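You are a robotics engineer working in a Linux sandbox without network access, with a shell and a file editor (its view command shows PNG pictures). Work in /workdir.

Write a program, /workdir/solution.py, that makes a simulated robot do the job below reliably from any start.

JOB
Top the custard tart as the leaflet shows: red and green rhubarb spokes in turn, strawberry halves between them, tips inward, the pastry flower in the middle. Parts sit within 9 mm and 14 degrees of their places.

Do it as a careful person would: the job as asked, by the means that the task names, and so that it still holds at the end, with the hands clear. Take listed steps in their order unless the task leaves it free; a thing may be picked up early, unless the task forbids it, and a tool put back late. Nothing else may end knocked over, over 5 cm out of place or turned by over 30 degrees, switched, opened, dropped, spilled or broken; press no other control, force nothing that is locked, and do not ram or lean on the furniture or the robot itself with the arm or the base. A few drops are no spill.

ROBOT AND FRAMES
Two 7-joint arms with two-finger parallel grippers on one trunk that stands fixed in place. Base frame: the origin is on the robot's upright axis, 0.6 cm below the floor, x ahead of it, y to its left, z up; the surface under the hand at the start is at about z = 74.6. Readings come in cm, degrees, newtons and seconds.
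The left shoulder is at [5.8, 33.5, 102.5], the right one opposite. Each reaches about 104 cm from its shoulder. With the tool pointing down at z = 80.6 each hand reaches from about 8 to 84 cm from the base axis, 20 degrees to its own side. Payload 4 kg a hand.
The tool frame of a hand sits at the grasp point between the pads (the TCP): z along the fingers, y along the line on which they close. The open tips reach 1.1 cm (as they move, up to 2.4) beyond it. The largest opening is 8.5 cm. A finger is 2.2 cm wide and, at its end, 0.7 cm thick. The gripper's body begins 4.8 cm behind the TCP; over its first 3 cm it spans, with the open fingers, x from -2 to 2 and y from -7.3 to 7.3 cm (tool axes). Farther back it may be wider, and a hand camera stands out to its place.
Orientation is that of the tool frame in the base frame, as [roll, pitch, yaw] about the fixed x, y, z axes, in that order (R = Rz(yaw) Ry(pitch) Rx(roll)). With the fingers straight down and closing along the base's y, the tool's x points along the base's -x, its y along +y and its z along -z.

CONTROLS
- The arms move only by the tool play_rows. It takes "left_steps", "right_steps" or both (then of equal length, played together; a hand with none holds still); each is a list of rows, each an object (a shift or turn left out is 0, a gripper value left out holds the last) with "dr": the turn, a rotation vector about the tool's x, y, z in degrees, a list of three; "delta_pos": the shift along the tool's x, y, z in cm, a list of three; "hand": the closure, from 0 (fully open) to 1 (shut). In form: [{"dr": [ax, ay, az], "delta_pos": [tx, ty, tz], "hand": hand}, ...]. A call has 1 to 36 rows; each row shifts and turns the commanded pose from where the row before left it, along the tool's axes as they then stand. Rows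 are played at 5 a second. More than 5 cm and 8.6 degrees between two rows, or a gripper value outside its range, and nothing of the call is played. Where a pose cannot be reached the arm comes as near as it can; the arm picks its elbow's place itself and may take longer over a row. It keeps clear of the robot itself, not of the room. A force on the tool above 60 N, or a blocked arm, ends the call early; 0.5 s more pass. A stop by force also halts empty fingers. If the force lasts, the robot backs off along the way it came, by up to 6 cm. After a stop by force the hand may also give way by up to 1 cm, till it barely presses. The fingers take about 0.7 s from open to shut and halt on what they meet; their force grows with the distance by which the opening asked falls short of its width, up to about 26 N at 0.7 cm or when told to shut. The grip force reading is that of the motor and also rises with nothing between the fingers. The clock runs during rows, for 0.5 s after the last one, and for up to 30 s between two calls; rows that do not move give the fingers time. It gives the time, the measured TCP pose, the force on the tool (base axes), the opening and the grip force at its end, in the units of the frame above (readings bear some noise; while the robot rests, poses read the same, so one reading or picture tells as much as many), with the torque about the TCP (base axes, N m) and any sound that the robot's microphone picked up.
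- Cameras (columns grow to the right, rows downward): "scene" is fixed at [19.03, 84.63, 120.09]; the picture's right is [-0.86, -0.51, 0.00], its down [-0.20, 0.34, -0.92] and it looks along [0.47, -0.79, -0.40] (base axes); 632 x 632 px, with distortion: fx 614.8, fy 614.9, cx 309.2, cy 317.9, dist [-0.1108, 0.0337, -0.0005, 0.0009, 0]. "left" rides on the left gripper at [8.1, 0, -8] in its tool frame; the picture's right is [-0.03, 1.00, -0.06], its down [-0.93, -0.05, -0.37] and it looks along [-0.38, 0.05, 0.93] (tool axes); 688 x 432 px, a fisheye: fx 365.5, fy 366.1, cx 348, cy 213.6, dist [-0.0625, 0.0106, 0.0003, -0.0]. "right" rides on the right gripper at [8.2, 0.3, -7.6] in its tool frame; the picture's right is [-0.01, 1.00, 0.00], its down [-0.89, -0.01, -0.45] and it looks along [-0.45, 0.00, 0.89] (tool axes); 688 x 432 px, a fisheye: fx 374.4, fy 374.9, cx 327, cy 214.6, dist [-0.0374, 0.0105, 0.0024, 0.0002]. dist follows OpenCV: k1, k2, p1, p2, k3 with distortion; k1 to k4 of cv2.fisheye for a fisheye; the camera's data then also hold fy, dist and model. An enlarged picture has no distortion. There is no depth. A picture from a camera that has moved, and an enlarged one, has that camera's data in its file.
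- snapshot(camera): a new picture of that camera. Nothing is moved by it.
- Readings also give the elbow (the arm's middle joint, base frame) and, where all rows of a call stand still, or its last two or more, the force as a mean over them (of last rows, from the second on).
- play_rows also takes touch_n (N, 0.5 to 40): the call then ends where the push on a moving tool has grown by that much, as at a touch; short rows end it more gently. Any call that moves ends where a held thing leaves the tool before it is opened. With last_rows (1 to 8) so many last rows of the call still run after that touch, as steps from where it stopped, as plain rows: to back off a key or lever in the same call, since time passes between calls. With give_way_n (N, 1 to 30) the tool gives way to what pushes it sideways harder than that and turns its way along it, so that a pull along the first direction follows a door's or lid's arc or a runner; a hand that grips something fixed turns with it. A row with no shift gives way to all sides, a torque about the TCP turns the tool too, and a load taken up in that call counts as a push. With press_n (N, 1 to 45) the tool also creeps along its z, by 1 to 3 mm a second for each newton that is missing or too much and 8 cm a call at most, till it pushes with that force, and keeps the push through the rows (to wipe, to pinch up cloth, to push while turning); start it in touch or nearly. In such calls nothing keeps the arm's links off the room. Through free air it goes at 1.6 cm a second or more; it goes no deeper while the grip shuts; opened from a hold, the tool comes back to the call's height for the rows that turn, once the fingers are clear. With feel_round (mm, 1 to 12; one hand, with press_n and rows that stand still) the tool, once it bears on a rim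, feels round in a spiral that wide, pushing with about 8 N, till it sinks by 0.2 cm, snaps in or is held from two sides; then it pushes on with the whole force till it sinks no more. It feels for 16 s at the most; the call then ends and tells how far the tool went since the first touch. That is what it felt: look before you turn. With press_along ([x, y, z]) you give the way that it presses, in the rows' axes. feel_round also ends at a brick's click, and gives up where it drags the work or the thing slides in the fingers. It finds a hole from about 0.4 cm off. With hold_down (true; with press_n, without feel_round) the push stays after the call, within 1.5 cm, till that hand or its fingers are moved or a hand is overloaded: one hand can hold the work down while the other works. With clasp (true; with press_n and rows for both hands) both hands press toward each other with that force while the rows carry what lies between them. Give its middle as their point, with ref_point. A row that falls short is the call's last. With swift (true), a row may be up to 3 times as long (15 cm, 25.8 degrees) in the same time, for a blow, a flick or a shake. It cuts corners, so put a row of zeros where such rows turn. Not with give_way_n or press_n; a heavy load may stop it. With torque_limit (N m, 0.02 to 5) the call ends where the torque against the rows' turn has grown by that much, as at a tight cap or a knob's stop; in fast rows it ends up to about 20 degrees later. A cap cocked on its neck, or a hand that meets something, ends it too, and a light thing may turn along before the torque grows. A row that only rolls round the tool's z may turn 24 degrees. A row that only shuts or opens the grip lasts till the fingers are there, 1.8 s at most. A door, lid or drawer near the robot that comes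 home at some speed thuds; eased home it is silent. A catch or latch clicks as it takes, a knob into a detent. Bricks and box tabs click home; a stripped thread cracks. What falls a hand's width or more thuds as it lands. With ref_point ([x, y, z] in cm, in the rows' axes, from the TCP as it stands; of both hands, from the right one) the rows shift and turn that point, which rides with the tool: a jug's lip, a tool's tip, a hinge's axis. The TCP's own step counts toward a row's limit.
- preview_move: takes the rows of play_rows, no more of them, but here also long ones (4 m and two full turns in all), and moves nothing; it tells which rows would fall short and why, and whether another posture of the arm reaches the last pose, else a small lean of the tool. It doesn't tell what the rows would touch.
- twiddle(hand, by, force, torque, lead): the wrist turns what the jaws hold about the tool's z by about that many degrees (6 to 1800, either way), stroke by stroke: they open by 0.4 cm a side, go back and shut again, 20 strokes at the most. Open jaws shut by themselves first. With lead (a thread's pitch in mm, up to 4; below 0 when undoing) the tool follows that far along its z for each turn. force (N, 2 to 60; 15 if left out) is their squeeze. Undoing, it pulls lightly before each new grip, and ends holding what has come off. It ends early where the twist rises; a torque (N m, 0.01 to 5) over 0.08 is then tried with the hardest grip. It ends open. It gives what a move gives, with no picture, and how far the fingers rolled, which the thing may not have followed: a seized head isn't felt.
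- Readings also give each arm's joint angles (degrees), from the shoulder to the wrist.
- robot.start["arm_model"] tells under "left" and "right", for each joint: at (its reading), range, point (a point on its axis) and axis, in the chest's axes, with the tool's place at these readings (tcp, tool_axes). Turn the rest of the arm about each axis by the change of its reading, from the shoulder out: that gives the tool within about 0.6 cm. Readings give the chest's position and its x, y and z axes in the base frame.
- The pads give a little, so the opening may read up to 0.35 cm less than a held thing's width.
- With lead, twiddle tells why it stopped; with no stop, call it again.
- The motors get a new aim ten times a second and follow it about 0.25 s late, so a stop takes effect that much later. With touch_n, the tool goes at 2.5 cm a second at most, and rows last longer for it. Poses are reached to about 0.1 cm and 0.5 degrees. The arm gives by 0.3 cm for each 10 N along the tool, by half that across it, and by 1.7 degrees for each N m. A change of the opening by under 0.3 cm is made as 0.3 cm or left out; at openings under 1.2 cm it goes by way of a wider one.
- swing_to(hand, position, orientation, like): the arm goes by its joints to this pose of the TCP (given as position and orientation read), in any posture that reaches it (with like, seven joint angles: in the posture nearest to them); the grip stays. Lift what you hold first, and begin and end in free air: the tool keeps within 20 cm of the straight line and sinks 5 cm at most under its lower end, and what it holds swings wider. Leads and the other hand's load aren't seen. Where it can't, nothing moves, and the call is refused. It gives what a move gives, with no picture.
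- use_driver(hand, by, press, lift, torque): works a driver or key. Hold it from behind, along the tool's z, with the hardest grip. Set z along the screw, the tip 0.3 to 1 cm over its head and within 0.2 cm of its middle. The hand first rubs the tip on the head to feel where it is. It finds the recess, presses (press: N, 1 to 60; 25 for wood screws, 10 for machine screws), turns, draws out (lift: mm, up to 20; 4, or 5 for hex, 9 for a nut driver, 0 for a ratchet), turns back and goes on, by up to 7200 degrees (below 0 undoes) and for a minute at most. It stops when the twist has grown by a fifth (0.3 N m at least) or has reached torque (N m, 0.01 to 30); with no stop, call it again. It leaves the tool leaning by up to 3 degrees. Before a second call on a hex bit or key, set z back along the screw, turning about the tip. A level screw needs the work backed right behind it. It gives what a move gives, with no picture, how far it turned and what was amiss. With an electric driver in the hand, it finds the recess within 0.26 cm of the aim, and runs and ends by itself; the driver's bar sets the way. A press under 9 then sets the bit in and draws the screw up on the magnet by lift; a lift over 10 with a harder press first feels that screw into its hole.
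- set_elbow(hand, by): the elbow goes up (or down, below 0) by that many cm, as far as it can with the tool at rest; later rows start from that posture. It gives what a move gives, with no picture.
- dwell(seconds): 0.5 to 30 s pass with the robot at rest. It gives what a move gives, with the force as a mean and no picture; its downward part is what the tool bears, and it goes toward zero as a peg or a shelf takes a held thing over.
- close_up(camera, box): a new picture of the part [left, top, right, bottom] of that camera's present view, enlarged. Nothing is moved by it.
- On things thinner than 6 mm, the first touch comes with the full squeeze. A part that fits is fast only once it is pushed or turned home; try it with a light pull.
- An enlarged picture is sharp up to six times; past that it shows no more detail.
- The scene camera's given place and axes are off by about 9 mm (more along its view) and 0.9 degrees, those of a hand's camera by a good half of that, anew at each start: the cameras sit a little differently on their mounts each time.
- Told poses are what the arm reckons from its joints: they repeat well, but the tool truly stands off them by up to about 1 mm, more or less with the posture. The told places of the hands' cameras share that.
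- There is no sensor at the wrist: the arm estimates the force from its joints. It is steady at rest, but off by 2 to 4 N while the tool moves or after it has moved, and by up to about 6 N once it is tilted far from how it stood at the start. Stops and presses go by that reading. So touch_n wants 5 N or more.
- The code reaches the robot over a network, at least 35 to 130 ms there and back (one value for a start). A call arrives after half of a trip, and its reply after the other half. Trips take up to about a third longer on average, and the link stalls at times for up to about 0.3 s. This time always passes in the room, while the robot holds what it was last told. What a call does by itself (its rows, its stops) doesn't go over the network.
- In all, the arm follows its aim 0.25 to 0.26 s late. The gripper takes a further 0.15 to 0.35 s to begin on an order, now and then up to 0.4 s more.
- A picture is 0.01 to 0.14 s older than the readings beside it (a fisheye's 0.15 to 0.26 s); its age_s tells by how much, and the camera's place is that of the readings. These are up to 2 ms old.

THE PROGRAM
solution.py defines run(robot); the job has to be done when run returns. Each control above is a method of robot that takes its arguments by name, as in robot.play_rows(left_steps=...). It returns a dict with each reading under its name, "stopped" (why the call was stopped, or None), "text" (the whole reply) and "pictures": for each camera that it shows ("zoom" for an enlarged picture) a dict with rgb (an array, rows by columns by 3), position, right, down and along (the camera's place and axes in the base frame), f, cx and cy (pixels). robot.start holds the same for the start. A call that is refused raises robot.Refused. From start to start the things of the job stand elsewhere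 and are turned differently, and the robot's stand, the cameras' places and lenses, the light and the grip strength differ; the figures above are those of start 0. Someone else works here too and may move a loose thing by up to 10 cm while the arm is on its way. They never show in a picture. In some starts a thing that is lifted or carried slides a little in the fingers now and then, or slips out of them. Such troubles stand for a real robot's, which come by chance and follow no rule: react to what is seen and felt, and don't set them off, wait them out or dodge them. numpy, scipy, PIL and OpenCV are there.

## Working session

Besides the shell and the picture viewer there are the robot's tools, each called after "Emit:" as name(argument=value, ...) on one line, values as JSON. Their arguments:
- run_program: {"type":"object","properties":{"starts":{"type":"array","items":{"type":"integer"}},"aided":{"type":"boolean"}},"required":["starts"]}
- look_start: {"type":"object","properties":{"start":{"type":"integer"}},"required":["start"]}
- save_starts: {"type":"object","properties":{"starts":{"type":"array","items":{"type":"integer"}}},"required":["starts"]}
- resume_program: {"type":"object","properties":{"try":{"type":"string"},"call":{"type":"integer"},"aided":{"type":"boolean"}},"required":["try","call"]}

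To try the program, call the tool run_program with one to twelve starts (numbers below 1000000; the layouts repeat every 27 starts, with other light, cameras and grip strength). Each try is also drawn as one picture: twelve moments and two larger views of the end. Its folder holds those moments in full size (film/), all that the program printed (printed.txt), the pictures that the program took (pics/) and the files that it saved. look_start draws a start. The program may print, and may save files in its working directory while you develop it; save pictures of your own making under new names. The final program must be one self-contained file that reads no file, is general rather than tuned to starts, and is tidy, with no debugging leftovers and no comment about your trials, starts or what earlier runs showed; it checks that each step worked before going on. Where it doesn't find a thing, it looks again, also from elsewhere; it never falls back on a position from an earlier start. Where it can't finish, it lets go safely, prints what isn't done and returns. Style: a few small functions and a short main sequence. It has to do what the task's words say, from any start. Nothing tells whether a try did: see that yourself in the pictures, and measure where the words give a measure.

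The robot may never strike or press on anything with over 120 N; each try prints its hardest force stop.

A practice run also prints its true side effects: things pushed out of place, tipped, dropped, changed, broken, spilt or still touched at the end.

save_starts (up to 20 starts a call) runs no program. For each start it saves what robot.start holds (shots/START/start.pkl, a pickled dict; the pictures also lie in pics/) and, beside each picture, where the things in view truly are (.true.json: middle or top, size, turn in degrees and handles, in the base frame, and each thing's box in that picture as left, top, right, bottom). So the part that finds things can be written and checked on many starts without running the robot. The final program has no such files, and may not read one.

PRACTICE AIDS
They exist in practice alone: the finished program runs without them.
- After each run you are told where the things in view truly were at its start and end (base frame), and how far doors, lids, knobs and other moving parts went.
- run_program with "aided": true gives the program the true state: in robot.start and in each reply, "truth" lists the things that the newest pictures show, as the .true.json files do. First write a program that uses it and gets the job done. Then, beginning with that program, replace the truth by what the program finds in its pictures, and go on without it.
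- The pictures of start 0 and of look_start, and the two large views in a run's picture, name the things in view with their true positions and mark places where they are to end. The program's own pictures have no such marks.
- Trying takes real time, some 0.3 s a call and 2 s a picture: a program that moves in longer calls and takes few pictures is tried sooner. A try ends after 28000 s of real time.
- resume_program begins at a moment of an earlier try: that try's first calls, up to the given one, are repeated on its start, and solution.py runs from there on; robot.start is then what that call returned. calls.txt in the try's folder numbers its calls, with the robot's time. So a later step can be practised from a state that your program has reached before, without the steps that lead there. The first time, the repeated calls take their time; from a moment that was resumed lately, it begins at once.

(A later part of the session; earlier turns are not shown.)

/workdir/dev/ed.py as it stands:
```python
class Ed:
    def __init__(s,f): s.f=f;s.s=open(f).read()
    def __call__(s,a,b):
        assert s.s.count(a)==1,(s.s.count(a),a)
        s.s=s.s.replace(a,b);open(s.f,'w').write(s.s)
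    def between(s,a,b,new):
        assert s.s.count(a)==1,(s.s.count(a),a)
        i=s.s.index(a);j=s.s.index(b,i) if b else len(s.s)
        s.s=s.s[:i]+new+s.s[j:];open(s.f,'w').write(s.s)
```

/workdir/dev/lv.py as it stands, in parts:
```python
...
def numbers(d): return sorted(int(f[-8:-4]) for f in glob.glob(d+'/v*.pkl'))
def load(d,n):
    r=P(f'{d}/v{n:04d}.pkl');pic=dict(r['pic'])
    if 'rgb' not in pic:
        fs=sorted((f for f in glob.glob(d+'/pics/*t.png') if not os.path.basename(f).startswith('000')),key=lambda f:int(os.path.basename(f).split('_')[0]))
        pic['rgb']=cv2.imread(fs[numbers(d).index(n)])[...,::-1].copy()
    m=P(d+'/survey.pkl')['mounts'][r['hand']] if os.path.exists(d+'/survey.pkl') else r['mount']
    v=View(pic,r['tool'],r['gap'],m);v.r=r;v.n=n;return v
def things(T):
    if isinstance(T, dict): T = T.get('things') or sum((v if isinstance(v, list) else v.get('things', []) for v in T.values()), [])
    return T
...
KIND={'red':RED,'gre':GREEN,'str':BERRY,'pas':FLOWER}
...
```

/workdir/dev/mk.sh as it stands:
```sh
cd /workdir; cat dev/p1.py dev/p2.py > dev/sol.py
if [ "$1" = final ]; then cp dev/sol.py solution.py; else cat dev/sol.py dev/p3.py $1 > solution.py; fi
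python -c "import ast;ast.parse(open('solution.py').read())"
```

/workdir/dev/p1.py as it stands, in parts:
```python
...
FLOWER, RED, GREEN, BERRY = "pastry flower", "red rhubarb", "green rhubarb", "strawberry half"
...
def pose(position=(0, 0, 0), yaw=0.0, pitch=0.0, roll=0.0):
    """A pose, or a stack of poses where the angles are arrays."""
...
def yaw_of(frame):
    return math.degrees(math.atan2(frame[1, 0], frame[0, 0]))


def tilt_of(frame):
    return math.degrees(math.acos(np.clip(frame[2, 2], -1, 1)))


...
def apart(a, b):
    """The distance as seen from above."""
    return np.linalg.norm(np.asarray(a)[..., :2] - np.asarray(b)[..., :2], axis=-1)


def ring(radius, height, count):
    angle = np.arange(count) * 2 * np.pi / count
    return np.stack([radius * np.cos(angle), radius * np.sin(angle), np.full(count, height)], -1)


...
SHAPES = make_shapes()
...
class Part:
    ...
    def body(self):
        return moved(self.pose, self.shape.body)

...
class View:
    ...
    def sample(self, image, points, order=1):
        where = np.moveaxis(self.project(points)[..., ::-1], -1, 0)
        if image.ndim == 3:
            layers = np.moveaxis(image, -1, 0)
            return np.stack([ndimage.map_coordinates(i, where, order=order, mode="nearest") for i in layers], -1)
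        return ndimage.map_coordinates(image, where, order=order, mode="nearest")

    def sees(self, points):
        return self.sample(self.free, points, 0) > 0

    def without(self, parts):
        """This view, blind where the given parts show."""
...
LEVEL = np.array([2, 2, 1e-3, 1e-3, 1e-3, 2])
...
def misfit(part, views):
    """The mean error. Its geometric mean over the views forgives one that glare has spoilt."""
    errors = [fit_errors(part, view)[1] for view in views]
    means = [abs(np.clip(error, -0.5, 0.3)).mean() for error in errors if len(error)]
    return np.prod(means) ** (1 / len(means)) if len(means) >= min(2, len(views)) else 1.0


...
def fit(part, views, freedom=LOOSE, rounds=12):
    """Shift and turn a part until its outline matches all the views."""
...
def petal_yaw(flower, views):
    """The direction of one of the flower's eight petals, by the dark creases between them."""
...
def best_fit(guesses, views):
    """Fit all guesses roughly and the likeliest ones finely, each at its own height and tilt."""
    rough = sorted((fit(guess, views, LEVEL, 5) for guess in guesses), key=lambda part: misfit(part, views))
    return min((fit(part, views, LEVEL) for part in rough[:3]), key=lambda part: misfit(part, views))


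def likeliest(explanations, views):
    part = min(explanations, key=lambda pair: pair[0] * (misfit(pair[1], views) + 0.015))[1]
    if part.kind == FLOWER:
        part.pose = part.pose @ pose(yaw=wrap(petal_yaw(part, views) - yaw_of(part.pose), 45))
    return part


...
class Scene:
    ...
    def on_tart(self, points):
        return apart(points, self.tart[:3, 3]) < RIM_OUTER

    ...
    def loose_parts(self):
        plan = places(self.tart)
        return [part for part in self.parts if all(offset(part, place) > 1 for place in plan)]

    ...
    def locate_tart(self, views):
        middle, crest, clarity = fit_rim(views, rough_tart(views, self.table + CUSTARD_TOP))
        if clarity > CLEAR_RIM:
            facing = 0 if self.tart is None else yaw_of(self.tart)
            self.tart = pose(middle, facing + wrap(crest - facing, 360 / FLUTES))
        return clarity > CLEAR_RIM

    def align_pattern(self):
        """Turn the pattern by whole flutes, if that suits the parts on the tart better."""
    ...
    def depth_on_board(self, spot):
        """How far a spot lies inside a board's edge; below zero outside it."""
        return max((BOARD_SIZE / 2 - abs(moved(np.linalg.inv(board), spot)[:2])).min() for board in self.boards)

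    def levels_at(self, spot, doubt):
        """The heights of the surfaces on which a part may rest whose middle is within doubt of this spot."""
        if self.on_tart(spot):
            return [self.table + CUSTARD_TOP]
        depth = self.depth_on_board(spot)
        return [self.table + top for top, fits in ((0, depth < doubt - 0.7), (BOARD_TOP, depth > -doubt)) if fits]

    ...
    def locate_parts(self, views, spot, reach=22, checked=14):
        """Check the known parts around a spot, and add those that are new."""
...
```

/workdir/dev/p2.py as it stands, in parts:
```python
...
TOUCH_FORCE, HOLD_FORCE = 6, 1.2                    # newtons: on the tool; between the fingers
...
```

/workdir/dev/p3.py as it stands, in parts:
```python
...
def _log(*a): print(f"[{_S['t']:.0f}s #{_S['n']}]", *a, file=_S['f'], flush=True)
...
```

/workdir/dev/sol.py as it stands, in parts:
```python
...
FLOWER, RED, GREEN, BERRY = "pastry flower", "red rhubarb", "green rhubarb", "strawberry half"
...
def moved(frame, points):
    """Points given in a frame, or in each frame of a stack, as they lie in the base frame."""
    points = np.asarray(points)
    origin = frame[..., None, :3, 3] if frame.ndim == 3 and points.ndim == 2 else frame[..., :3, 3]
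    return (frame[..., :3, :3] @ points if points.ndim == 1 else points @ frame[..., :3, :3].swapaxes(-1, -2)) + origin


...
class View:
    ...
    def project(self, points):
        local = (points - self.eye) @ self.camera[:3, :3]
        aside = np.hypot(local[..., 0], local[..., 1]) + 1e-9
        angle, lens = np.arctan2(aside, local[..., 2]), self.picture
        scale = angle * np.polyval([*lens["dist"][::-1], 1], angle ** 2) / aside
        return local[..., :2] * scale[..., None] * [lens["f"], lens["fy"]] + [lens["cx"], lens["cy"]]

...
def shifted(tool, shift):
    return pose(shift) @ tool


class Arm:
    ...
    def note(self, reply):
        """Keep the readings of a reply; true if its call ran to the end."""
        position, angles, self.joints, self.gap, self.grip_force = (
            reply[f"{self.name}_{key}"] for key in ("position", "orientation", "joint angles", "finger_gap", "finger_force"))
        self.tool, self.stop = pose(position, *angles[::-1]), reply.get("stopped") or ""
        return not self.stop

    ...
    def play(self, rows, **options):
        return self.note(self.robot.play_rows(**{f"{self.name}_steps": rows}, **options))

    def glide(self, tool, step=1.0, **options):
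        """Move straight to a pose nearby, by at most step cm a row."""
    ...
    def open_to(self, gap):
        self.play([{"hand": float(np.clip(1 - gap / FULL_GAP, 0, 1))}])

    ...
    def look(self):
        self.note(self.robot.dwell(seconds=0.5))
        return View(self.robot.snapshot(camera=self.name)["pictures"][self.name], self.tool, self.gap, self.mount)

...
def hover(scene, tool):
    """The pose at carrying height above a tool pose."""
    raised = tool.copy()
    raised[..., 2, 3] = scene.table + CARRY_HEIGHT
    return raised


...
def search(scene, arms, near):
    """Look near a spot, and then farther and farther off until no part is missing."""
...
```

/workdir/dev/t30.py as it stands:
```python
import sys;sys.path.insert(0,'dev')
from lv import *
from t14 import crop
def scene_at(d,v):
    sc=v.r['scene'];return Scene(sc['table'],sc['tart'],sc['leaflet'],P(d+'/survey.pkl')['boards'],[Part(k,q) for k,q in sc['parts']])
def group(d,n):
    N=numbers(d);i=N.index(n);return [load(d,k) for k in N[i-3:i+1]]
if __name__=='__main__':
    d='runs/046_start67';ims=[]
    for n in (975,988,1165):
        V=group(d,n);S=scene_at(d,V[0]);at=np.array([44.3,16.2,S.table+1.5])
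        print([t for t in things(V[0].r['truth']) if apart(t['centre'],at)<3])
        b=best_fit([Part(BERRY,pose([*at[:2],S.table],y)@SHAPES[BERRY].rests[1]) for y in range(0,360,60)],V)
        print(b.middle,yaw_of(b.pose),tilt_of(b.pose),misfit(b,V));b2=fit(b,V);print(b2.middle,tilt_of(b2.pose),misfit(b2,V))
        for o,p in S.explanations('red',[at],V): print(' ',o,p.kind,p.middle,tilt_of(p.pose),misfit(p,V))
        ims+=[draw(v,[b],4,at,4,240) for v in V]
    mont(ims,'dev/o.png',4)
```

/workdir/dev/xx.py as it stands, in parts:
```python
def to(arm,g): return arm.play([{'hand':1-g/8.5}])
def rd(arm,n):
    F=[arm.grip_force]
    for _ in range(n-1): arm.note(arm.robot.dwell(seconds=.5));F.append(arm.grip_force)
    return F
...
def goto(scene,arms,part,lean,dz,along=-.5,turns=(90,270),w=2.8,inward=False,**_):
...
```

```bash
cd /workdir && export OMP_NUM_THREADS=1; python - <<'E'
import json,re,glob,numpy as np
for f in glob.glob('runs/04[345]*/R.json'):
    A=np.array([re.split('[>/]',x) for l,g in json.load(open(f)) for x in g],float)
    e=A[A[:,1]>2.85,2];print(f,len(e),e.mean().round(3),e.std().round(3),np.bincount((e*10).round().astype(int)))
for f in sorted(glob.glob('runs/046*/log.txt')):
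    e=[float(m[1]) for l in open(f) for m in [re.search(r'lower None .* gap (?:3\.[4-9]|[56]\.)\S* F (\S+)',l)] if m and float(m[1])<.6];print(f[5:16],len(e),np.mean(e).round(2),end='; ')
E
cat > dev/x5.py <<'E'
def feels(arm,level):
    F=[arm.grip_force]
    while abs(np.mean(F)-level)<0.25/len(F)**.5 and len(F)<10:
        arm.note(arm.robot.dwell(seconds=.5));F.append(arm.grip_force)
    return np.mean(F)
def sq(arm,width,level):
    step=.06;L=[]
    while (f:=feels(arm,level))<level and arm.gap>width-.8:
        L.append(f'{arm.gap:.2f}/{f:.2f}')
        gap=arm.gap;arm.open_to(gap+.3);arm.open_to(gap-step);step=.06 if arm.gap<gap else step+.015
    return L[-1:]+[f'{arm.gap:.2f}/{f:.2f}']
def jam(arm,local):
    v=arm.look();u=v.project(moved(arm.tool,local))
    n,_,st,c=cv2.connectedComponentsWithStats((v.edges['red']<0).astype(np.uint8))
    return min(c[1:],key=lambda x:np.linalg.norm(x-u))[1] if n>1 else np.nan
def top_tart(scene,arms):
    fl=[p for p in scene.parts if p.kind==FLOWER][0]
    for k,(turn,w,n) in enumerate(((22.5,4.6,10),(0,4.85,6))):
        r=goto(scene,arms,fl,0,0,0,np.arange(turn,360,45),w)
        if r:
            arm,tool=r;local=moved(np.linalg.inv(tool),moved(fl.pose,[0,0,1.1]))
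            for rep in range(n):
                to(arm,w+.8);to(arm,w+.3+.013*rep)
                L=sq(arm,w,.2);y0=jam(arm,local)
                a=arm.glide(shifted(tool,[0,0,.5]),.25);a&=arm.glide(shifted(tool,[0,0,1.3]));y1=jam(arm,local)
                a&=arm.play([{'delta_pos':[s*.5,0,0],'dr':[0,0,s*4]} for s in (1,-1,-1,1)*4])
                arm.note(arm.robot.dwell(seconds=15));f=np.mean(rd(arm,8));y2=jam(arm,local);arm.glide(tool,.3)
                _log('X fl',turn,*L,'' if a else 'SLIP',f'F{f:.2f} px {y1-y0:.0f} {y2-y0:.0f}')
            to(arm,w+.8);arm.glide(hover(scene,arm.tool))
E
cat dev/x0.py dev/x5.py > dev/xx.py; sh dev/mk.sh dev/xx.py
```

```text
runs/045_start44/R.json 407 0.06 0.064 [194 183  28   2]
046_start55 8 0.04; 046_start56 12 0.03; 046_start58 11 0.08; 046_start63 10 0.06; 046_start67 11 0.06; 046_start76 10 0.08; 046_start77 22 0.08; 046_start80 10 0.05; 
```

Emit:
run_program(starts=[77,58,56,52], aided=true)

```text
start 77: the program ran to its end; ended at 1529 s after 1030 calls; force stops 0; side effects: none; picture: runs/048_start77/film.png
truly, at the start (base frame, cm): custard tart middle [60.6, 0.9, 74.8], turned -70.0 degrees; red rhubarb stick middle [60.0, 31.6, 75.0], turned -63.0 degrees; green rhubarb stick middle [65.3, 19.6, 75.0], turned 35.0 degrees; red rhubarb stick middle [66.9, 27.1, 75.0], turned -80.0 degrees; green rhubarb stick middle [58.1, 16.0, 74.2], turned 163.0 degrees; red rhubarb stick middle [75.6, 31.6, 75.0], turned 0.0 degrees; green rhubarb stick middle [81.2, 35.4, 74.6], turned 43.0 degrees; red rhubarb stick middle [56.0, 27.2, 75.0], turned -91.0 degrees; green rhubarb stick middle [76.2, 21.1, 75.0], turned 107.0 degrees; strawberry half middle [57.1, -21.6, 75.0], turned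 129.0 degrees; strawberry half middle [52.6, -23.6, 75.0], turned 93.0 degrees; strawberry half middle [52.0, -15.3, 74.8], turned 168.0 degrees; strawberry half middle [53.1, -28.3, 75.0], turned 174.0 degrees; strawberry half middle [62.3, -26.3, 75.0], turned -80.0 degrees; strawberry half middle [58.3, -33.7, 75.0], turned -29.0 degrees; strawberry half middle [72.7, -15.8, 75.0], turned 138.0 degrees
truly, at the end (base frame, cm): custard tart middle [60.6, 0.9, 74.8], turned -70.0 degrees; red rhubarb stick middle [60.0, 31.6, 75.0], turned -63.0 degrees; green rhubarb stick middle [65.3, 19.6, 75.0], turned 35.0 degrees; red rhubarb stick middle [66.9, 27.1, 75.0], turned -80.0 degrees; green rhubarb stick middle [58.1, 16.0, 74.2], turned 163.0 degrees; red rhubarb stick middle [75.6, 31.6, 75.0], turned 0.0 degrees; green rhubarb stick middle [81.2, 35.4, 74.6], turned 43.0 degrees; red rhubarb stick middle [56.0, 27.2, 75.0], turned -91.0 degrees; green rhubarb stick middle [76.2, 21.1, 75.0], turned 107.0 degrees; strawberry half middle [57.1, -21.6, 75.0], turned 129.0 degrees; strawberry half middle [52.6, -23.6, 75.0], turned 93.0 degrees; strawberry half middle [52.0, -14.9, 74.6], turned 171.0 degrees; strawberry half middle [53.1, -28.3, 75.0], turned 174.0 degrees; strawberry half middle [62.3, -26.3, 75.0], turned -80.0 degrees; strawberry half middle [58.3, -33.7, 75.0], turned -29.0 degrees; strawberry half middle [72.7, -15.8, 75.0], turned 138.0 degrees
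The tart is topped.

start 58: the program ran to its end; ended at 1625 s after 1115 calls; force stops 0; side effects: none; picture: runs/048_start58/film.png
truly, at the start (base frame, cm): custard tart middle [66.7, 1.5, 74.8], turned -76.0 degrees; red rhubarb stick middle [73.9, 22.7, 75.0], turned -162.0 degrees; green rhubarb stick middle [56.8, 15.0, 75.0], turned 33.0 degrees; red rhubarb stick middle [56.3, 29.9, 75.0], turned 166.0 degrees; green rhubarb stick middle [74.4, 29.1, 75.0], turned 171.0 degrees; red rhubarb stick middle [62.3, 20.3, 75.0], turned 119.0 degrees; green rhubarb stick middle [49.0, 23.1, 74.3], turned -78.0 degrees; red rhubarb stick middle [74.0, 38.9, 74.8], turned -108.0 degrees; green rhubarb stick middle [68.3, 19.6, 75.0], turned 100.0 degrees; strawberry half middle [61.9, -15.3, 75.0], turned -146.0 degrees; strawberry half middle [59.9, -24.9, 75.0], turned 93.0 degrees; strawberry half middle [63.2, -27.8, 75.0], turned 80.0 degrees; strawberry half middle [57.0, -19.1, 74.2], turned -157.0 degrees; strawberry half middle [85.6, -25.6, 74.2], turned -39.0 degrees; strawberry half middle [73.2, -22.2, 75.0], turned 99.0 degrees; strawberry half middle [64.6, -21.0, 75.0], turned 173.0 degrees
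truly, at the end (base frame, cm): custard tart middle [66.7, 1.5, 74.8], turned -76.0 degrees; red rhubarb stick middle [73.9, 22.7, 75.0], turned -162.0 degrees; green rhubarb stick middle [56.8, 15.0, 75.0], turned 33.0 degrees; red rhubarb stick middle [56.3, 29.9, 75.0], turned 166.0 degrees; green rhubarb stick middle [74.4, 29.1, 75.0], turned 171.0 degrees; red rhubarb stick middle [62.3, 20.3, 75.0], turned 119.0 degrees; green rhubarb stick middle [49.0, 23.1, 74.3], turned -78.0 degrees; red rhubarb stick middle [74.0, 38.9, 74.8], turned -108.0 degrees; green rhubarb stick middle [68.3, 19.6, 75.0], turned 100.0 degrees; strawberry half middle [61.9, -15.3, 75.0], turned -146.0 degrees; strawberry half middle [59.9, -24.9, 75.0], turned 93.0 degrees; strawberry half middle [63.2, -27.8, 75.0], turned 80.0 degrees; strawberry half middle [57.0, -19.1, 74.2], turned -157.0 degrees; strawberry half middle [85.6, -25.6, 74.2], turned -39.0 degrees; strawberry half middle [73.2, -22.2, 75.0], turned 99.0 degrees; strawberry half middle [64.6, -21.0, 75.0], turned 173.0 degrees
The tart is topped.

start 56: the program ran to its end; ended at 1546 s after 1069 calls; force stops 0; side effects: none; picture: runs/048_start56/film.png
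truly, at the start (base frame, cm): custard tart middle [66.2, 2.7, 74.7], turned -92.0 degrees; red rhubarb stick middle [72.2, 20.4, 74.9], turned 93.0 degrees; green rhubarb stick middle [63.9, 32.5, 74.9], turned -67.0 degrees; red rhubarb stick middle [50.2, 26.3, 74.1], turned 77.0 degrees; green rhubarb stick middle [66.5, 21.4, 74.9], turned 102.0 degrees; red rhubarb stick middle [69.2, 26.5, 74.9], turned -16.0 degrees; green rhubarb stick middle [59.4, 38.9, 74.4], turned -13.0 degrees; red rhubarb stick middle [73.7, 39.4, 74.5], turned 133.0 degrees; green rhubarb stick middle [55.3, 29.6, 74.9], turned 42.0 degrees; strawberry half middle [74.5, -18.2, 74.9], turned 114.0 degrees; strawberry half middle [52.4, -15.7, 74.1], turned -36.0 degrees; strawberry half middle [58.7, -27.1, 74.9], turned 145.0 degrees; strawberry half middle [60.3, -21.1, 74.9], turned -60.0 degrees; strawberry half middle [79.3, -19.3, 74.9], turned 41.0 degrees; strawberry half middle [58.8, -16.6, 74.9], turned 24.0 degrees; strawberry half middle [66.7, -14.2, 74.9], turned -103.0 degrees
truly, at the end (base frame, cm): custard tart middle [66.2, 2.7, 74.7], turned -92.0 degrees; red rhubarb stick middle [72.2, 20.4, 74.9], turned 93.0 degrees; green rhubarb stick middle [63.9, 32.5, 74.9], turned -67.0 degrees; red rhubarb stick middle [50.2, 26.3, 74.1], turned 77.0 degrees; green rhubarb stick middle [66.5, 21.4, 74.9], turned 102.0 degrees; red rhubarb stick middle [69.2, 26.5, 74.9], turned -16.0 degrees; green rhubarb stick middle [59.4, 38.9, 74.4], turned -13.0 degrees; red rhubarb stick middle [73.7, 39.4, 74.5], turned 133.0 degrees; green rhubarb stick middle [55.3, 29.6, 74.9], turned 42.0 degrees; strawberry half middle [74.5, -18.2, 74.9], turned 114.0 degrees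; strawberry half middle [52.4, -15.7, 74.1], turned -36.0 degrees; strawberry half middle [58.7, -27.1, 74.9], turned 145.0 degrees; strawberry half middle [60.3, -21.1, 74.9], turned -60.0 degrees; strawberry half middle [79.3, -19.3, 74.9], turned 41.0 degrees; strawberry half middle [58.8, -16.6, 74.9], turned 24.0 degrees; strawberry half middle [66.7, -14.2, 74.9], turned -103.0 degrees
The tart is topped.

start 52: the program ran to its end; ended at 1648 s after 1131 calls; force stops 0; side effects: none; picture: runs/048_start52/film.png
truly, at the start (base frame, cm): custard tart middle [65.0, 0.3, 76.1], turned -104.0 degrees; red rhubarb stick middle [56.6, 24.3, 76.3], turned 86.0 degrees; green rhubarb stick middle [53.2, 27.0, 76.3], turned 82.0 degrees; red rhubarb stick middle [61.6, 29.0, 76.3], turned 16.0 degrees; green rhubarb stick middle [54.6, 19.4, 76.3], turned -20.0 degrees; red rhubarb stick middle [68.5, 24.4, 76.3], turned 149.0 degrees; green rhubarb stick middle [62.8, 17.1, 76.3], turned -124.0 degrees; red rhubarb stick middle [76.6, 29.3, 76.3], turned -167.0 degrees; green rhubarb stick middle [71.2, 16.4, 76.3], turned 129.0 degrees; strawberry half middle [61.0, -17.0, 76.3], turned 152.0 degrees; strawberry half middle [54.2, -19.9, 75.5], turned 30.0 degrees; strawberry half middle [82.5, -20.2, 76.3], turned 83.0 degrees; strawberry half middle [69.6, -22.3, 76.3], turned -33.0 degrees; strawberry half middle [63.5, -21.2, 76.3], turned 144.0 degrees; strawberry half middle [65.5, -30.5, 76.3], turned 19.0 degrees; strawberry half middle [77.1, -21.1, 76.3], turned 14.0 degrees
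truly, at the end (base frame, cm): custard tart middle [65.0, 0.3, 76.1], turned -104.0 degrees; red rhubarb stick middle [56.6, 24.3, 76.3], turned 86.0 degrees; green rhubarb stick middle [53.2, 27.0, 76.3], turned 82.0 degrees; red rhubarb stick middle [61.6, 29.0, 76.3], turned 16.0 degrees; green rhubarb stick middle [54.6, 19.4, 76.3], turned -20.0 degrees; red rhubarb stick middle [68.5, 24.4, 76.3], turned 149.0 degrees; green rhubarb stick middle [62.8, 17.1, 76.3], turned -124.0 degrees; red rhubarb stick middle [76.6, 29.3, 76.3], turned -167.0 degrees; green rhubarb stick middle [71.2, 16.4, 76.3], turned 129.0 degrees; strawberry half middle [61.0, -17.0, 76.3], turned 152.0 degrees; strawberry half middle [54.2, -19.9, 75.5], turned 30.0 degrees; strawberry half middle [82.5, -20.2, 76.3], turned 83.0 degrees; strawberry half middle [69.6, -22.3, 76.3], turned -33.0 degrees; strawberry half middle [63.5, -21.2, 76.3], turned 144.0 degrees; strawberry half middle [65.5, -30.5, 76.3], turned 19.0 degrees; strawberry half middle [77.1, -21.1, 76.3], turned 14.0 degrees
The tart is topped.
```

```bash
cd /workdir; for d in $(ls -d runs/* | tail -4); do echo == $d; grep -E " X fl|Error" $d/log.txt | cut -d' ' -f5- | tr -s ' ' | tr '\n' ';'; echo; done
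```

```text
== runs/048_start52
22.5 4.72/0.00 4.64/0.60 F0.38 px -0 -0;22.5 4.72/0.05 4.64/0.50 F0.25 px 0 0;22.5 4.72/0.08 4.64/0.40 F0.12 px 0 0;22.5 4.77/0.00 4.64/0.23 F0.06 px -9 -40;22.5 4.56/0.00 4.37/1.90 F1.30 px 0 0;22.5 4.64/0.08 4.56/0.40 F0.33 px 0 -0;22.5 4.64/0.00 4.56/0.70 F0.41 px 0 0;22.5 4.64/0.09 4.60/0.50 F0.34 px 0 0;22.5 4.68/0.00 4.60/0.70 F0.29 px 0 0;22.5 4.68/0.00 4.60/0.30 F0.50 px 0 0;0 4.68/0.05 4.60/0.50 F0.43 px 0 0;0 4.68/0.08 4.60/0.20 F0.24 px -0 -0;0 4.68/0.09 4.60/0.22 F0.34 px -0 -0;0 4.60/0.00 4.51/0.70 F0.50 px 0 -0;0 4.60/0.08 4.51/0.35 F0.54 px 0 -0;0 4.64/0.08 4.56/0.60 F0.51 px -0 -0;
== runs/048_start56
22.5 4.71/0.05 4.64/0.40 F0.36 px 0 -0;22.5 4.77/0.03 4.67/0.34 F0.43 px -0 -0;22.5 4.77/0.03 4.67/0.50 F0.29 px -0 -0;22.5 4.77/0.03 4.67/0.70 F0.26 px -0 0;22.5 4.67/0.00 4.60/0.70 F0.35 px -0 -0;22.5 4.67/0.08 4.64/0.60 F0.21 px -0 -0;22.5 4.71/0.03 4.64/0.34 F0.34 px 0 0;22.5 4.71/0.08 4.64/0.30 F0.33 px 0 0;22.5 4.71/0.08 4.67/0.75 F0.30 px -0 -0;22.5 4.77/0.08 4.67/0.37 F0.31 px -0 -0;0 4.77/0.03 4.67/0.70 F0.17 px 0 0;0 4.67/0.10 4.60/0.30 F0.42 px 0 0;0 4.67/0.03 4.64/0.33 F0.34 px -0 -0;0 4.71/0.10 4.64/0.30 F0.45 px 0 -0;0 4.71/0.00 4.64/0.32 F0.43 px 0 0;0 4.71/0.08 4.64/0.80 F0.39 px -0 -0;
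== runs/048_start58
22.5 4.72/0.00 4.65/0.50 F0.34 px 0 0;22.5 4.72/0.08 4.65/0.30 F0.28 px -0 0;22.5 4.72/0.00 4.65/0.34 F0.42 px -0 -0;22.5 4.72/0.08 4.65/0.31 F0.49 px 0 0;22.5 4.75/0.03 4.69/0.43 F0.34 px -0 -0;22.5 4.75/0.00 4.69/0.20 F0.24 px -0 -0;22.5 4.69/0.08 4.59/0.34 F0.30 px -0 0;22.5 4.69/0.08 4.59/0.90 F0.35 px 0 0;22.5 4.69/0.08 4.59/0.43 F0.33 px 0 -0;22.5 4.69/0.03 4.59/0.34 F0.33 px 0 -0;0 4.69/0.00 4.59/0.50 F0.35 px -0 -0;0 4.72/0.11 4.65/0.27 F0.30 px -0 0;0 4.72/0.05 4.65/0.70 F0.36 px 0 0;0 4.72/0.08 4.65/0.37 F0.28 px -0 -0;0 4.65/0.08 4.55/0.32 F0.26 px 0 0;0 4.65/0.08 4.55/0.70 F0.42 px 0 -0;
== runs/048_start77
22.5 4.71/0.05 4.64/0.33 F0.45 px 0 0;22.5 4.77/0.03 4.67/0.90 F0.40 px 0 0;22.5 4.77/0.08 4.67/0.37 F0.20 px 0 -0;22.5 4.67/0.08 4.60/0.60 F0.34 px 0 0;22.5 4.67/0.03 4.64/0.60 F0.48 px -0 -0;22.5 4.71/0.10 4.64/0.60 F0.33 px 0 -0;22.5 4.71/0.03 4.67/0.60 F0.45 px 0 -0;22.5 4.77/0.08 4.67/0.26 F0.39 px 0 -0;22.5 4.77/0.00 4.67/0.29 F0.34 px -0 -2;22.5 4.67/0.08 4.60/1.10 F0.38 px 0 0;0 4.64/0.08 4.64/0.50 F0.33 px 0 -0;0 4.71/0.08 4.67/0.50 F0.55 px -0 -0;0 4.77/0.05 4.67/0.35 F0.36 px 0 -0;0 4.67/0.10 4.60/0.60 F0.49 px -0 -0;0 4.71/0.09 4.64/0.50 F0.39 px 0 0;0 4.71/0.10 4.64/0.45 F0.45 px -0 -0;
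```

```bash
cd /workdir && export OMP_NUM_THREADS=1; ls runs/046_start55 | grep -v "^v0" | tr '\n' ' '; cat > dev/ev.py <<'E'
# true end errors from end.json (aided runs) or from a pasted "truly, at the end" line: ev.py RUN | ev.py -f file
import sys,json,glob,re,numpy as np
wrap=lambda a,p=360:(a+p/2)%p-p/2
def judge(T):
    c=np.array([t for t in T if t['name'].startswith('custard')][0]['centre']);P=[t for t in T if t['name'][:3] in('red','gre','str')]
    def errs(a):
        E=[]
        for t in P:
            k=t['name'][0];r,a0,st,sym={'r':(6.4,0,90,180),'g':(6.4,45,90,180),'s':(8.13,22.5,45,360)}[k]
            A=a+a0+np.arange(0,360,st);d=np.hypot(*(np.array(t['centre'][:2])-c[:2]-r*np.stack([np.cos(np.radians(A)),np.sin(np.radians(A))],1)).T);i=d.argmin()
            E.append((d[i],wrap(t['yaw']-A[i]-180,sym),k,i,t['centre'][2]-c[2]))
        return E
    a=min(np.arange(0,90,.25),key=lambda a:sum(min(e[0],1)**2 for e in errs(a)));E=errs(a)
    ok=len({e[2:4] for e in E})==len(E) and all(e[0]<.9 and abs(e[1])<14 for e in E)
    S=[e for e in E if e[2]!='s'];B=[e for e in E if e[2]=='s']
    return f"{'OK ' if ok else 'BAD'} n{len(E)} sticks max {max(e[0] for e in S):.2f}cm {max(abs(e[1]) for e in S):.0f}deg; berries max {max(e[0] for e in B):.2f}cm, yaws {[round(e[1]) for e in B]} z {min(e[4] for e in E):.1f}..{max(e[4] for e in E):.1f}"
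if __name__=='__main__':
  for f in sorted(sum((glob.glob(f'runs/{a}*/end.json') for a in sys.argv[1:]),[])):
    T=json.load(open(f))
    if isinstance(T, dict): T = T.get('things') or sum((v if isinstance(v, list) else v.get('things', []) for v in T.values()), [])
    print(f[5:-9],judge(T))
E
python dev/ev.py 040 046
```

```text
calls.txt end.json film film.png log.txt pics printed.txt solution.py survey.pkl 040_start27 OK  n15 sticks max 0.30cm 2deg; berries max 0.20cm, yaws [0, -2, -2, -2, -2, -2, -4] z 1.4..1.5
040_start31 OK  n15 sticks max 0.41cm 4deg; berries max 0.20cm, yaws [-2, 0, -3, 1, -1, -3, 0] z 1.4..1.4
040_start34 OK  n15 sticks max 0.24cm 2deg; berries max 0.31cm, yaws [-1, -3, -3, 0, 3, 1, -1] z 1.3..1.4
040_start38 OK  n15 sticks max 0.33cm 4deg; berries max 0.27cm, yaws [0, 2, -2, 0, 0, -2, 0] z 1.4..1.4
040_start44 OK  n15 sticks max 0.37cm 4deg; berries max 0.33cm, yaws [0, -2, -2, -2, 0, 0, -2] z 1.4..1.4
040_start52 OK  n15 sticks max 0.29cm 2deg; berries max 0.27cm, yaws [-3, -1, -3, 1, -3, -3, -1] z 1.4..1.4
046_start55 OK  n15 sticks max 0.53cm 4deg; berries max 0.24cm, yaws [-1, 0, -1, -1, -2, -3, -2] z 1.4..1.4
046_start56 OK  n15 sticks max 0.31cm 4deg; berries max 0.24cm, yaws [-2, -1, 0, -2, 1, -3, -3] z 1.4..1.4
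046_start58 OK  n15 sticks max 0.59cm 6deg; berries max 0.18cm, yaws [0, -3, -1, -2, -1, -2, -2] z 1.4..1.4
046_start63 OK  n15 sticks max 0.40cm 4deg; berries max 0.17cm, yaws [-4, -2, -1, -1, -3, -3, -3] z 1.3..1.4
046_start67 BAD n15 sticks max 0.26cm 3deg; berries max 12.88cm, yaws [-3, -2, -173, -2, -2, -2, -2] z 0.2..1.4
046_start76 OK  n15 sticks max 0.26cm 4deg; berries max 0.18cm, yaws [-1, -1, -4, -1, -2, -3, 0] z 1.4..1.4
046_start77 BAD n15 sticks max 0.53cm 2deg; berries max 2.10cm, yaws [0, -3, 50, -1, -1, -7, 2] z 1.4..1.9
046_start80 OK  n15 sticks max 0.29cm 3deg; berries max 0.27cm, yaws [-2, -1, -1, -2, 0, 0, -2] z 1.4..1.4
```

View /workdir/runs/046_start63/film.png

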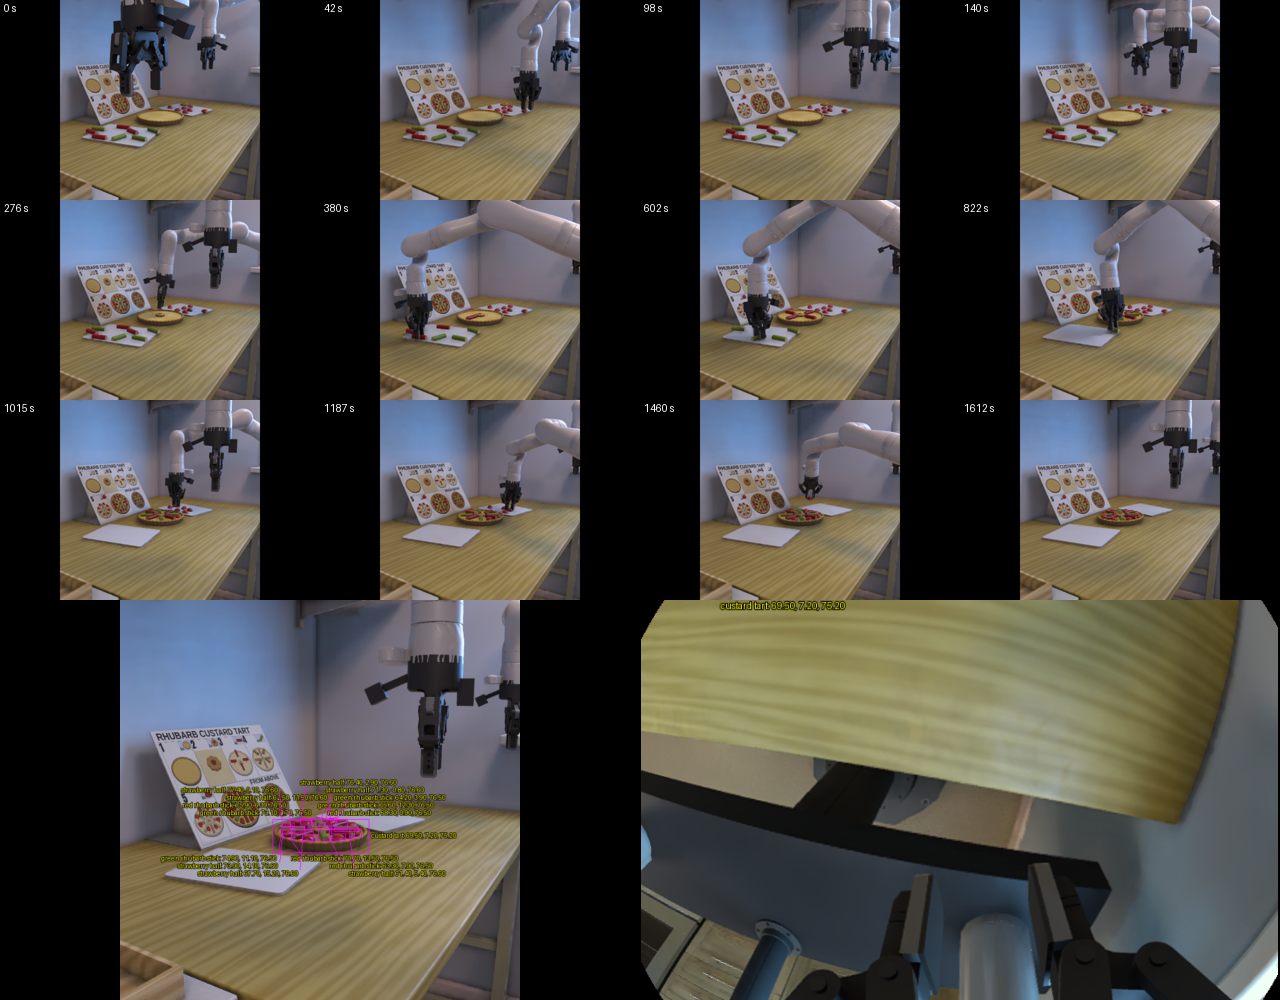

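```bash
cd /workdir && export OMP_NUM_THREADS=1 && python - <<'E'
import sys;sys.path.insert(0,'dev')
from ed import Ed
e=Ed('dev/p2.py')
e("TOUCH_FORCE, HOLD_FORCE = 6, 1.2                    # newtons: on the tool; between the fingers",
"""TOUCH_FORCE = 6                                     # newtons on the tool
EMPTY_GRIP, PASTRY_GRIP, FRUIT_GRIP = 0.13, 0.2, 0.6     # newtons between the fingers""")
e.between("    def squeeze(self, width, soft):","    def look(self):",'''    def grips_above(self, force):
        """Whether the grip force exceeds this one, from as many readings as their noise calls for."""
        readings = [self.grip_force]
        while abs(np.mean(readings) - force) < (0.15 + force / 2) / math.sqrt(len(readings)) and len(readings) < 10:
            self.note(self.robot.dwell(seconds=0.5))
            readings.append(self.grip_force)
        return np.mean(readings) > force

    def squeeze(self, width, force):
        """Close on a part until it is held with a light force; false if the fingers meet nothing.

        The jaws move by whole millimetres, three at the least, and crush what holds them back by
        more than one. So each step takes a run-up and asks for as little as will gain a millimetre.
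        """
        step = 0.06
        while not self.grips_above(force):
            gap = self.gap
            if gap < width - 0.8:
                return False
            self.open_to(gap + 0.3)
            self.open_to(gap - step)
            step = 0.06 if self.gap < gap else step + 0.015
        return True

    def holds(self):
        return self.grips_above(EMPTY_GRIP)

''')
e("    if arm.tool[2, 3] < tool[2, 3] + 0.5 and arm.squeeze(move.width, soft=part.kind == FLOWER):",
  "    if arm.tool[2, 3] < tool[2, 3] + 0.35 and arm.squeeze(move.width, PASTRY_GRIP if part.kind == FLOWER else FRUIT_GRIP):")
e("""    scene.align_pattern()
    return confirmed
""","""    scene.align_pattern()
    return confirmed and result not in scene.loose_parts()
""")
e=Ed('dev/p1.py')
e.between("    def explanations(self, colour, spots, views):","    def area_around",'''    def ways_to_lie(self, kind, spots, views):
        """The part of a kind that best fits a colour patch if it leans, lies flat or has toppled, with the odds against each."""
        shape, level = SHAPES[kind], np.mean(self.levels_at(spots[0], 2))
        guesses = [Part(kind, pose([*spot[:2], level], yaw)) for spot in spots for yaw in range(0, shape.symmetry, 45)]
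        leaning = fit(best_fit(guesses, views), views)
        spot = leaning.middle
        frames = [pose([*spot[:2], z], yaw_of(leaning.pose) + turn) for z in self.levels_at(spot, 0.5)
                  for turn in range(0, 360, 60 if kind == BERRY else 360)]
        propped = self.depth_on_board(spot) < -0.25 and max(map(self.depth_on_board, leaning.body[::3])) > -0.15
        sunk = min(self.levels_at(spot, 3)) - leaning.body[:, 2].min()
        return [((1.2 if propped else 1.6) + 3 * max(sunk - 0.35, 0), leaning)] + [
            (odds, best_fit([Part(kind, frame @ rest) for frame in frames for rest in rests], views))
            for odds, rests in ((1, shape.rests[:1]), (1.35 if propped else 1.05, shape.rests[1:])) if rests]

    def explanations(self, colour, spots, views):
        return [way for kind in SHAPES if SHAPES[kind].colour == colour for way in self.ways_to_lie(kind, spots, views)]

''')
e=Ed('dev/p3.py')
e("lambda r, dt, a, w, **k: _log(' squeeze'","lambda r, dt, a, w, f: _log(' squeeze'")
E
sh dev/mk.sh; cat > dev/t33.py <<'E'
from t30 import *
import re
for d in sorted(glob.glob('runs/046*')+glob.glob('runs/040*')):
    o=[]
    L=open(d+'/log.txt').read().split('\n');N=numbers(d)
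    ns=[int(l.split()[1][1:-1]) for l in L if re.search('(confirm|LOST) 1 pas',l)][:4]
    for n in ns:
        v=load(d,n);S=scene_at(d,v);p=[q for q in S.parts if q.kind==FLOWER][0];W=[v.without([q for q in S.parts if q is not p])];f=fit(p,W,LEVEL)
        o.append(f"{'post' if S.on_tart(p.middle) else 'pre'} known {yaw_of(p.pose)%45:.0f} fit {yaw_of(f.pose)%45:.0f} petal {petal_yaw(f,W)%45:.0f};")
    for n in [int(l.split()[1][1:-1]) for l in L if ' rim 4' in l and int(l.split()[1][1:-1])>100][:3]:
        V=group(d,n);S=scene_at(d,V[0]);p=[q for q in S.parts if q.kind==FLOWER]
        if p and S.on_tart(p[0].middle):
            p=p[0];W=[v.without([q for q in S.parts if q is not p]) for v in V];f=fit(p,W,LEVEL)
            o.append(f"4: tart {yaw_of(S.tart)%45:.0f} fit {yaw_of(f.pose)%45:.0f} petal {petal_yaw(f,W)%45:.0f} {[round(petal_yaw(f,[w])%45) for w in W]};")
    print(d[5:],*o)
E
python dev/t33.py
```

```text
040_start27 pre known 39 fit 14 petal 2; pre known 43 fit 1 petal 42; post known 2 fit 1 petal 42; 4: tart 2 fit 2 petal 42 [42, 42, 42, 40];
040_start31 pre known 0 fit 4 petal 0; post known 41 fit 42 petal 38; 4: tart 41 fit 0 petal 38 [36, 36, 40, 38]; 4: tart 41 fit 43 petal 38 [38, 38, 38, 38]; 4: tart 41 fit 1 petal 38 [38, 38, 36, 38];
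040_start34 pre known 29 fit 29 petal 30; post known 1 fit 5 petal 2; 4: tart 1 fit 8 petal 2 [2, 0, 2, 4];
040_start38 pre known 2 fit 2 petal 6; post known 3 fit 1 petal 12; 4: tart 3 fit 40 petal 12 [10, 10, 14, 12];
040_start44 pre known 36 fit 39 petal 36; post known 4 fit 4 petal 2; 4: tart 4 fit 2 petal 2 [0, 0, 0, 2]; 4: tart 4 fit 45 petal 2 [0, 4, 44, 0];
040_start52 pre known 41 fit 37 petal 44; post known 4 fit 40 petal 10; post known 38 fit 35 petal 12; post known 4 fit 22 petal 4; 4: tart 4 fit 3 petal 4 [2, 0, 6, 4]; 4: tart 4 fit 4 petal 4 [4, 6, 2, 44];
046_start55 pre known 19 fit 24 petal 22; post known 4 fit 8 petal 42; 4: tart 4 fit 9 petal 42 [42, 40, 44, 42]; 4: tart 4 fit 9 petal 42 [44, 42, 38, 42];
046_start56 pre known 42 fit 42 petal 38; post known 43 fit 3 petal 38; 4: tart 7 fit 45 petal 38 [38, 38, 40, 40]; 4: tart 7 fit 2 petal 38 [38, 36, 40, 40];
046_start58 pre known 1 fit 0 petal 0; post known 41 fit 35 petal 40; 4: tart 32 fit 40 petal 42 [42, 42, 42, 38]; 4: tart 32 fit 37 petal 42 [42, 42, 42, 40];
046_start63 pre known 2 fit 45 petal 2; pre known 1 fit 41 petal 2; post known 44 fit 39 petal 4; 4: tart 35 fit 41 petal 4 [4, 6, 4, 2];
046_start67 pre known 36 fit 33 petal 32; post known 43 fit 0 petal 44; 4: tart 43 fit 2 petal 42 [44, 44, 40, 42];
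046_start76 pre known 31 fit 30 petal 34; post known 42 fit 39 petal 2; 4: tart 42 fit 35 petal 2 [2, 4, 44, 44];
046_start77 pre known 8 fit 5 petal 8; post known 2 fit 43 petal 6; post known 27 fit 23 petal 6; post known 15 fit 14 petal 8; 4: tart 2 fit 15 petal 8 [6, 4, 10, 8];
046_start80 pre known 1 fit 2 petal 44; post known 45 fit 2 petal 42; 4: tart 45 fit 3 petal 40 [42, 44, 38, 38];
```

```bash
cd /workdir && export OMP_NUM_THREADS=1 && python - <<'E'
import sys;sys.path.insert(0,'dev')
from ed import Ed
e=Ed('dev/p1.py')
e.between("def petal_yaw(flower, views):","def best_fit",'''def turned_by_petals(part, views):
    """The part as it is; but a flower, whose jam is round, turned to match the dark creases between its petals."""
    if part.kind != FLOWER:
        return part
    rings, creases = np.array([ring(r, 0.9, 360) for r in (1.3, 1.5, 1.7)]) + part.pose[:3, 3], 0
    for view in views:
        brightness = view.sample(view.log, rings).mean((0, 2))
        broad, fine = (ndimage.gaussian_filter1d(brightness, width, mode="wrap") for width in (7.5, 1.8))
        creases += ((broad - fine) * view.sees(rings[-1])).reshape(8, 45).sum(0)
    return Part(FLOWER, part.pose @ pose(yaw=wrap(creases.argmax() + 22.5 - yaw_of(part.pose), 45)))


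''')
e.between("    part = min(explanations, key=","def cut_faces",'''    return min(explanations, key=lambda pair: pair[0] * (misfit(pair[1], views) + 0.015))[1]


''')
e("        part.pose = found.pose\n","        part.pose = turned_by_petals(found, unexplained).pose\n")
e("                part = likeliest(self.explanations(colour, spots, unexplained), unexplained)\n",
  "                part = turned_by_petals(likeliest(self.explanations(colour, spots, unexplained), unexplained), unexplained)\n")
E
sh dev/mk.sh; cat > dev/t34.py <<'E'
# replay every look-round of logged runs: differences to the truth
from t30 import *
import re
from multiprocessing import Pool
def job(c):
    d,n,spot=c;V=group(d,n);S=scene_at(d,V[0]);old=list(S.parts);t=time.time()
    if apart(spot,S.tart[:3,3])<8: S.locate_tart(V)
    S.locate_parts(V,spot);t=time.time()-t
    T=list({tuple(t['centre']):t for v in V for t in things(v.r['truth']) or [] if t['name'][:3] in KIND}.values());o=[]
    for p in S.parts:
        if apart(p.middle,spot)>14 and p in old: continue
        u=min(T,key=lambda u:apart(u['centre'],p.middle),default=None)
        if u is None or apart(u['centre'],p.middle)>1.5:
            if p not in old: o.append(f"EXTRA {p.kind[0]} T{tilt_of(p.pose):.0f}")
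            continue
        e=p.middle-u['centre'];y=wrap(yaw_of(p.pose)-u['yaw'],p.shape.symmetry)
        if u['name'][0]!=p.kind[0] or abs(tilt_of(p.pose)-u['tilt'])>12 or apart(e,[0,0])>.4 or abs(y)>9 and abs(u['tilt']-90)>5: o.append(f"[{u['name'][0]}{u['tilt']}>{p.kind[0]}{tilt_of(p.pose):.0f} e{apart(e,[0,0]):.1f} y{y:.0f}]")
    o+=[f"MISS {u['name'][0]}{u['tilt']} d{apart(u['centre'],spot):.0f}" for u in T if apart(u['centre'],spot)<20 and min(apart(u['centre'],p.middle) for p in S.parts)>1.5]
    return f"{d[5:]}#{n} n{len(S.parts)} {t:.0f}s "+' '.join(o) if o else ''
if __name__=='__main__':
    C=[(d,int(m[1]),np.array(eval(m[2]))) for a in sys.argv[1:] for d in sorted(glob.glob(f'runs/{a}*')) for l in open(d+'/log.txt') for m in [re.match(r'\[\d+s #(\d+)\] locate \(array\(\[(.*?)\]\),\)',l)] if m]
    print(len(C))
    for r in Pool(2).imap(job,C):
        if r: print(r,flush=True)
E
python dev/t34.py 046 040; python dev/t8.py 006 | tail -15 | cut -c1-220
```

```text
167
046_start55#818 n17 1s EXTRA s T0
046_start56#1103 n17 1s EXTRA s T0
046_start56#1181 n17 5s [s0>s0 e0.3 y12]
046_start58#1005 n17 1s EXTRA s T0
046_start63#97 n17 1s EXTRA p T0
046_start77#1065 n17 6s [s1>s56 e0.6 y-2] EXTRA p T0
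046_start77#1320 n16 3s [s1>s56 e0.5 y11] MISS s25 d3
046_start77#1333 n17 6s [s1>s56 e0.4 y14] [s25>s90 e0.7 y125]
046_start77#1473 n16 6s [s1>s56 e0.4 y20] EXTRA p T0 MISS s23 d6
046_start77#1536 n17 6s [s1>s56 e0.6 y5] [s0>s0 e0.3 y-17]
046_start77#1630 n16 5s [s1>s56 e0.6 y3] [r47>r180 e0.1 y-0] MISS s0 d3
046_start77#1643 n17 6s [s1>s56 e0.6 y4] [r47>r180 e0.1 y-0]
046_start77#2015 n17 3s [s1>s56 e0.5 y3] [s27>s90 e0.7 y112]
046_start77#2138 n16 3s [s1>s56 e0.3 y21] MISS s38 d2
046_start77#2151 n16 5s [s1>s56 e0.3 y21] MISS s38 d7
046_start77#2164 n16 1s MISS s38 d20
046_start77#2256 n15 4s MISS s38 d7 MISS s1 d9
046_start77#2269 n16 3s [s38>s18 e0.4 y6] MISS s1 d9
046_start77#2296 n16 1s MISS s1 d18
046_start77#2398 n17 6s [s37>s19 e0.7 y-3] EXTRA p T0 [s1>p0 e1.0 y-16]
046_start77#2411 n17 5s [s37>s19 e0.5 y5] [s1>p0 e1.0 y-19]
046_start77#2792 n17 3s [s1>s53 e0.5 y12] [s37>s90 e0.6 y82]
040_start27#80 n17 1s EXTRA p T0
040_start27#942 n17 1s EXTRA s T0
040_start31#1032 n17 1s EXTRA s T0
040_start34#1076 n17 1s EXTRA s T0
040_start34#1107 n17 1s EXTRA s T0
040_start44#990 n16 2s MISS g0 d17
040_start52#932 n17 2s EXTRA p T0
1 [17.7  3.6]-3 [ 2.7 26.3]-14 [  2.3 -24.1]-2 8+ | 9+sp
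10 [16.6  4.7]1 [-2.  26.6]-14 [  0.2 -23.8]-7 8+ [rr T12/9 y-1 e0.1 d-2.0 122/226/61/119/83/180/231/221] | 9+sp
13 [19.   0.8]6 [-1.1 24.6]2 [  6.6 -26.3]29 8+ | 9+sp
2 [14.5  6.3]5 [-1.8 24.6]0 [  1.  -24.2]0 8+ [rr T10/8 y0 e0.1 d-2.2 160/246/58/103/92/190/228/209, gg T28/24 y2 e0.1 d-1.6 115/162/120] | 9+s!p
22 [19.9 -0.1]5 [ 0.7 24.7]12 [  3.9 -25. ]-6 8+ [rr T14/10 y-0 e0.2 d-0.9 146/270/51/155/126/150/208/192, rr T35/13 y0 e0.1 d-1.3 166/233/63/116/77/140/189/197] | 9+sp
23 [20.7 -5.6]0 [ 6.4 26.3]-18 [  3.6 -25.6]6 8+ [gg T9/7 y0 e0.1 d-2.1 59/100/83] | 9+sp [ss T34/28 y2 e0.1 d-0.5 140/249/229/257/259/20/148/164]
24 [13.1  0.5]-1 [-1.1 26.5]-26 [ -4.9 -23.9]6 8+ | 9+s!p
26 [18.7  0.5]3 [-1.2 23.3]4 [  2.6 -25.3]-12 8+ [rr T35/9 y1 e0.1 d-1.5 146/258/73/146/88/201/251/205] | 9+sp [ss T24/19 y-8 e0.2 d-0.9 141/281/217/231/229/38/127/173]
3 [18.6 -3. ]-6 [ 5.3 23.9]-15 [ -0.3 -27.4]9 8+ [rr T13/11 y0 e0.1 d-1.4 164/235/59/150/100/139/183/214] | 9+sp [ss T20/15 y1 e0.1 d-1.0 139/233/203/223/232/23/152/176]
4 [16.7  4.1]5 [-0.9 24.3]12 [  4.  -25.6]-9 8+ [rr T12/11 y0 e0.1 d-1.2 122/229/46/106/96/144/167/213, gg T97/97 y0 e0.1 d-4.5 101/136/56] | 9+sp
7 [15.3  0.3]1 [-1.5 24. ]-12 [ -2.3 -26.4]10 8+ | 9+sp
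9 [18.1  1.6]0 [ 0.9 27.4]10 [ -1.2 -25.4]-15 8+ | 9+sp
```

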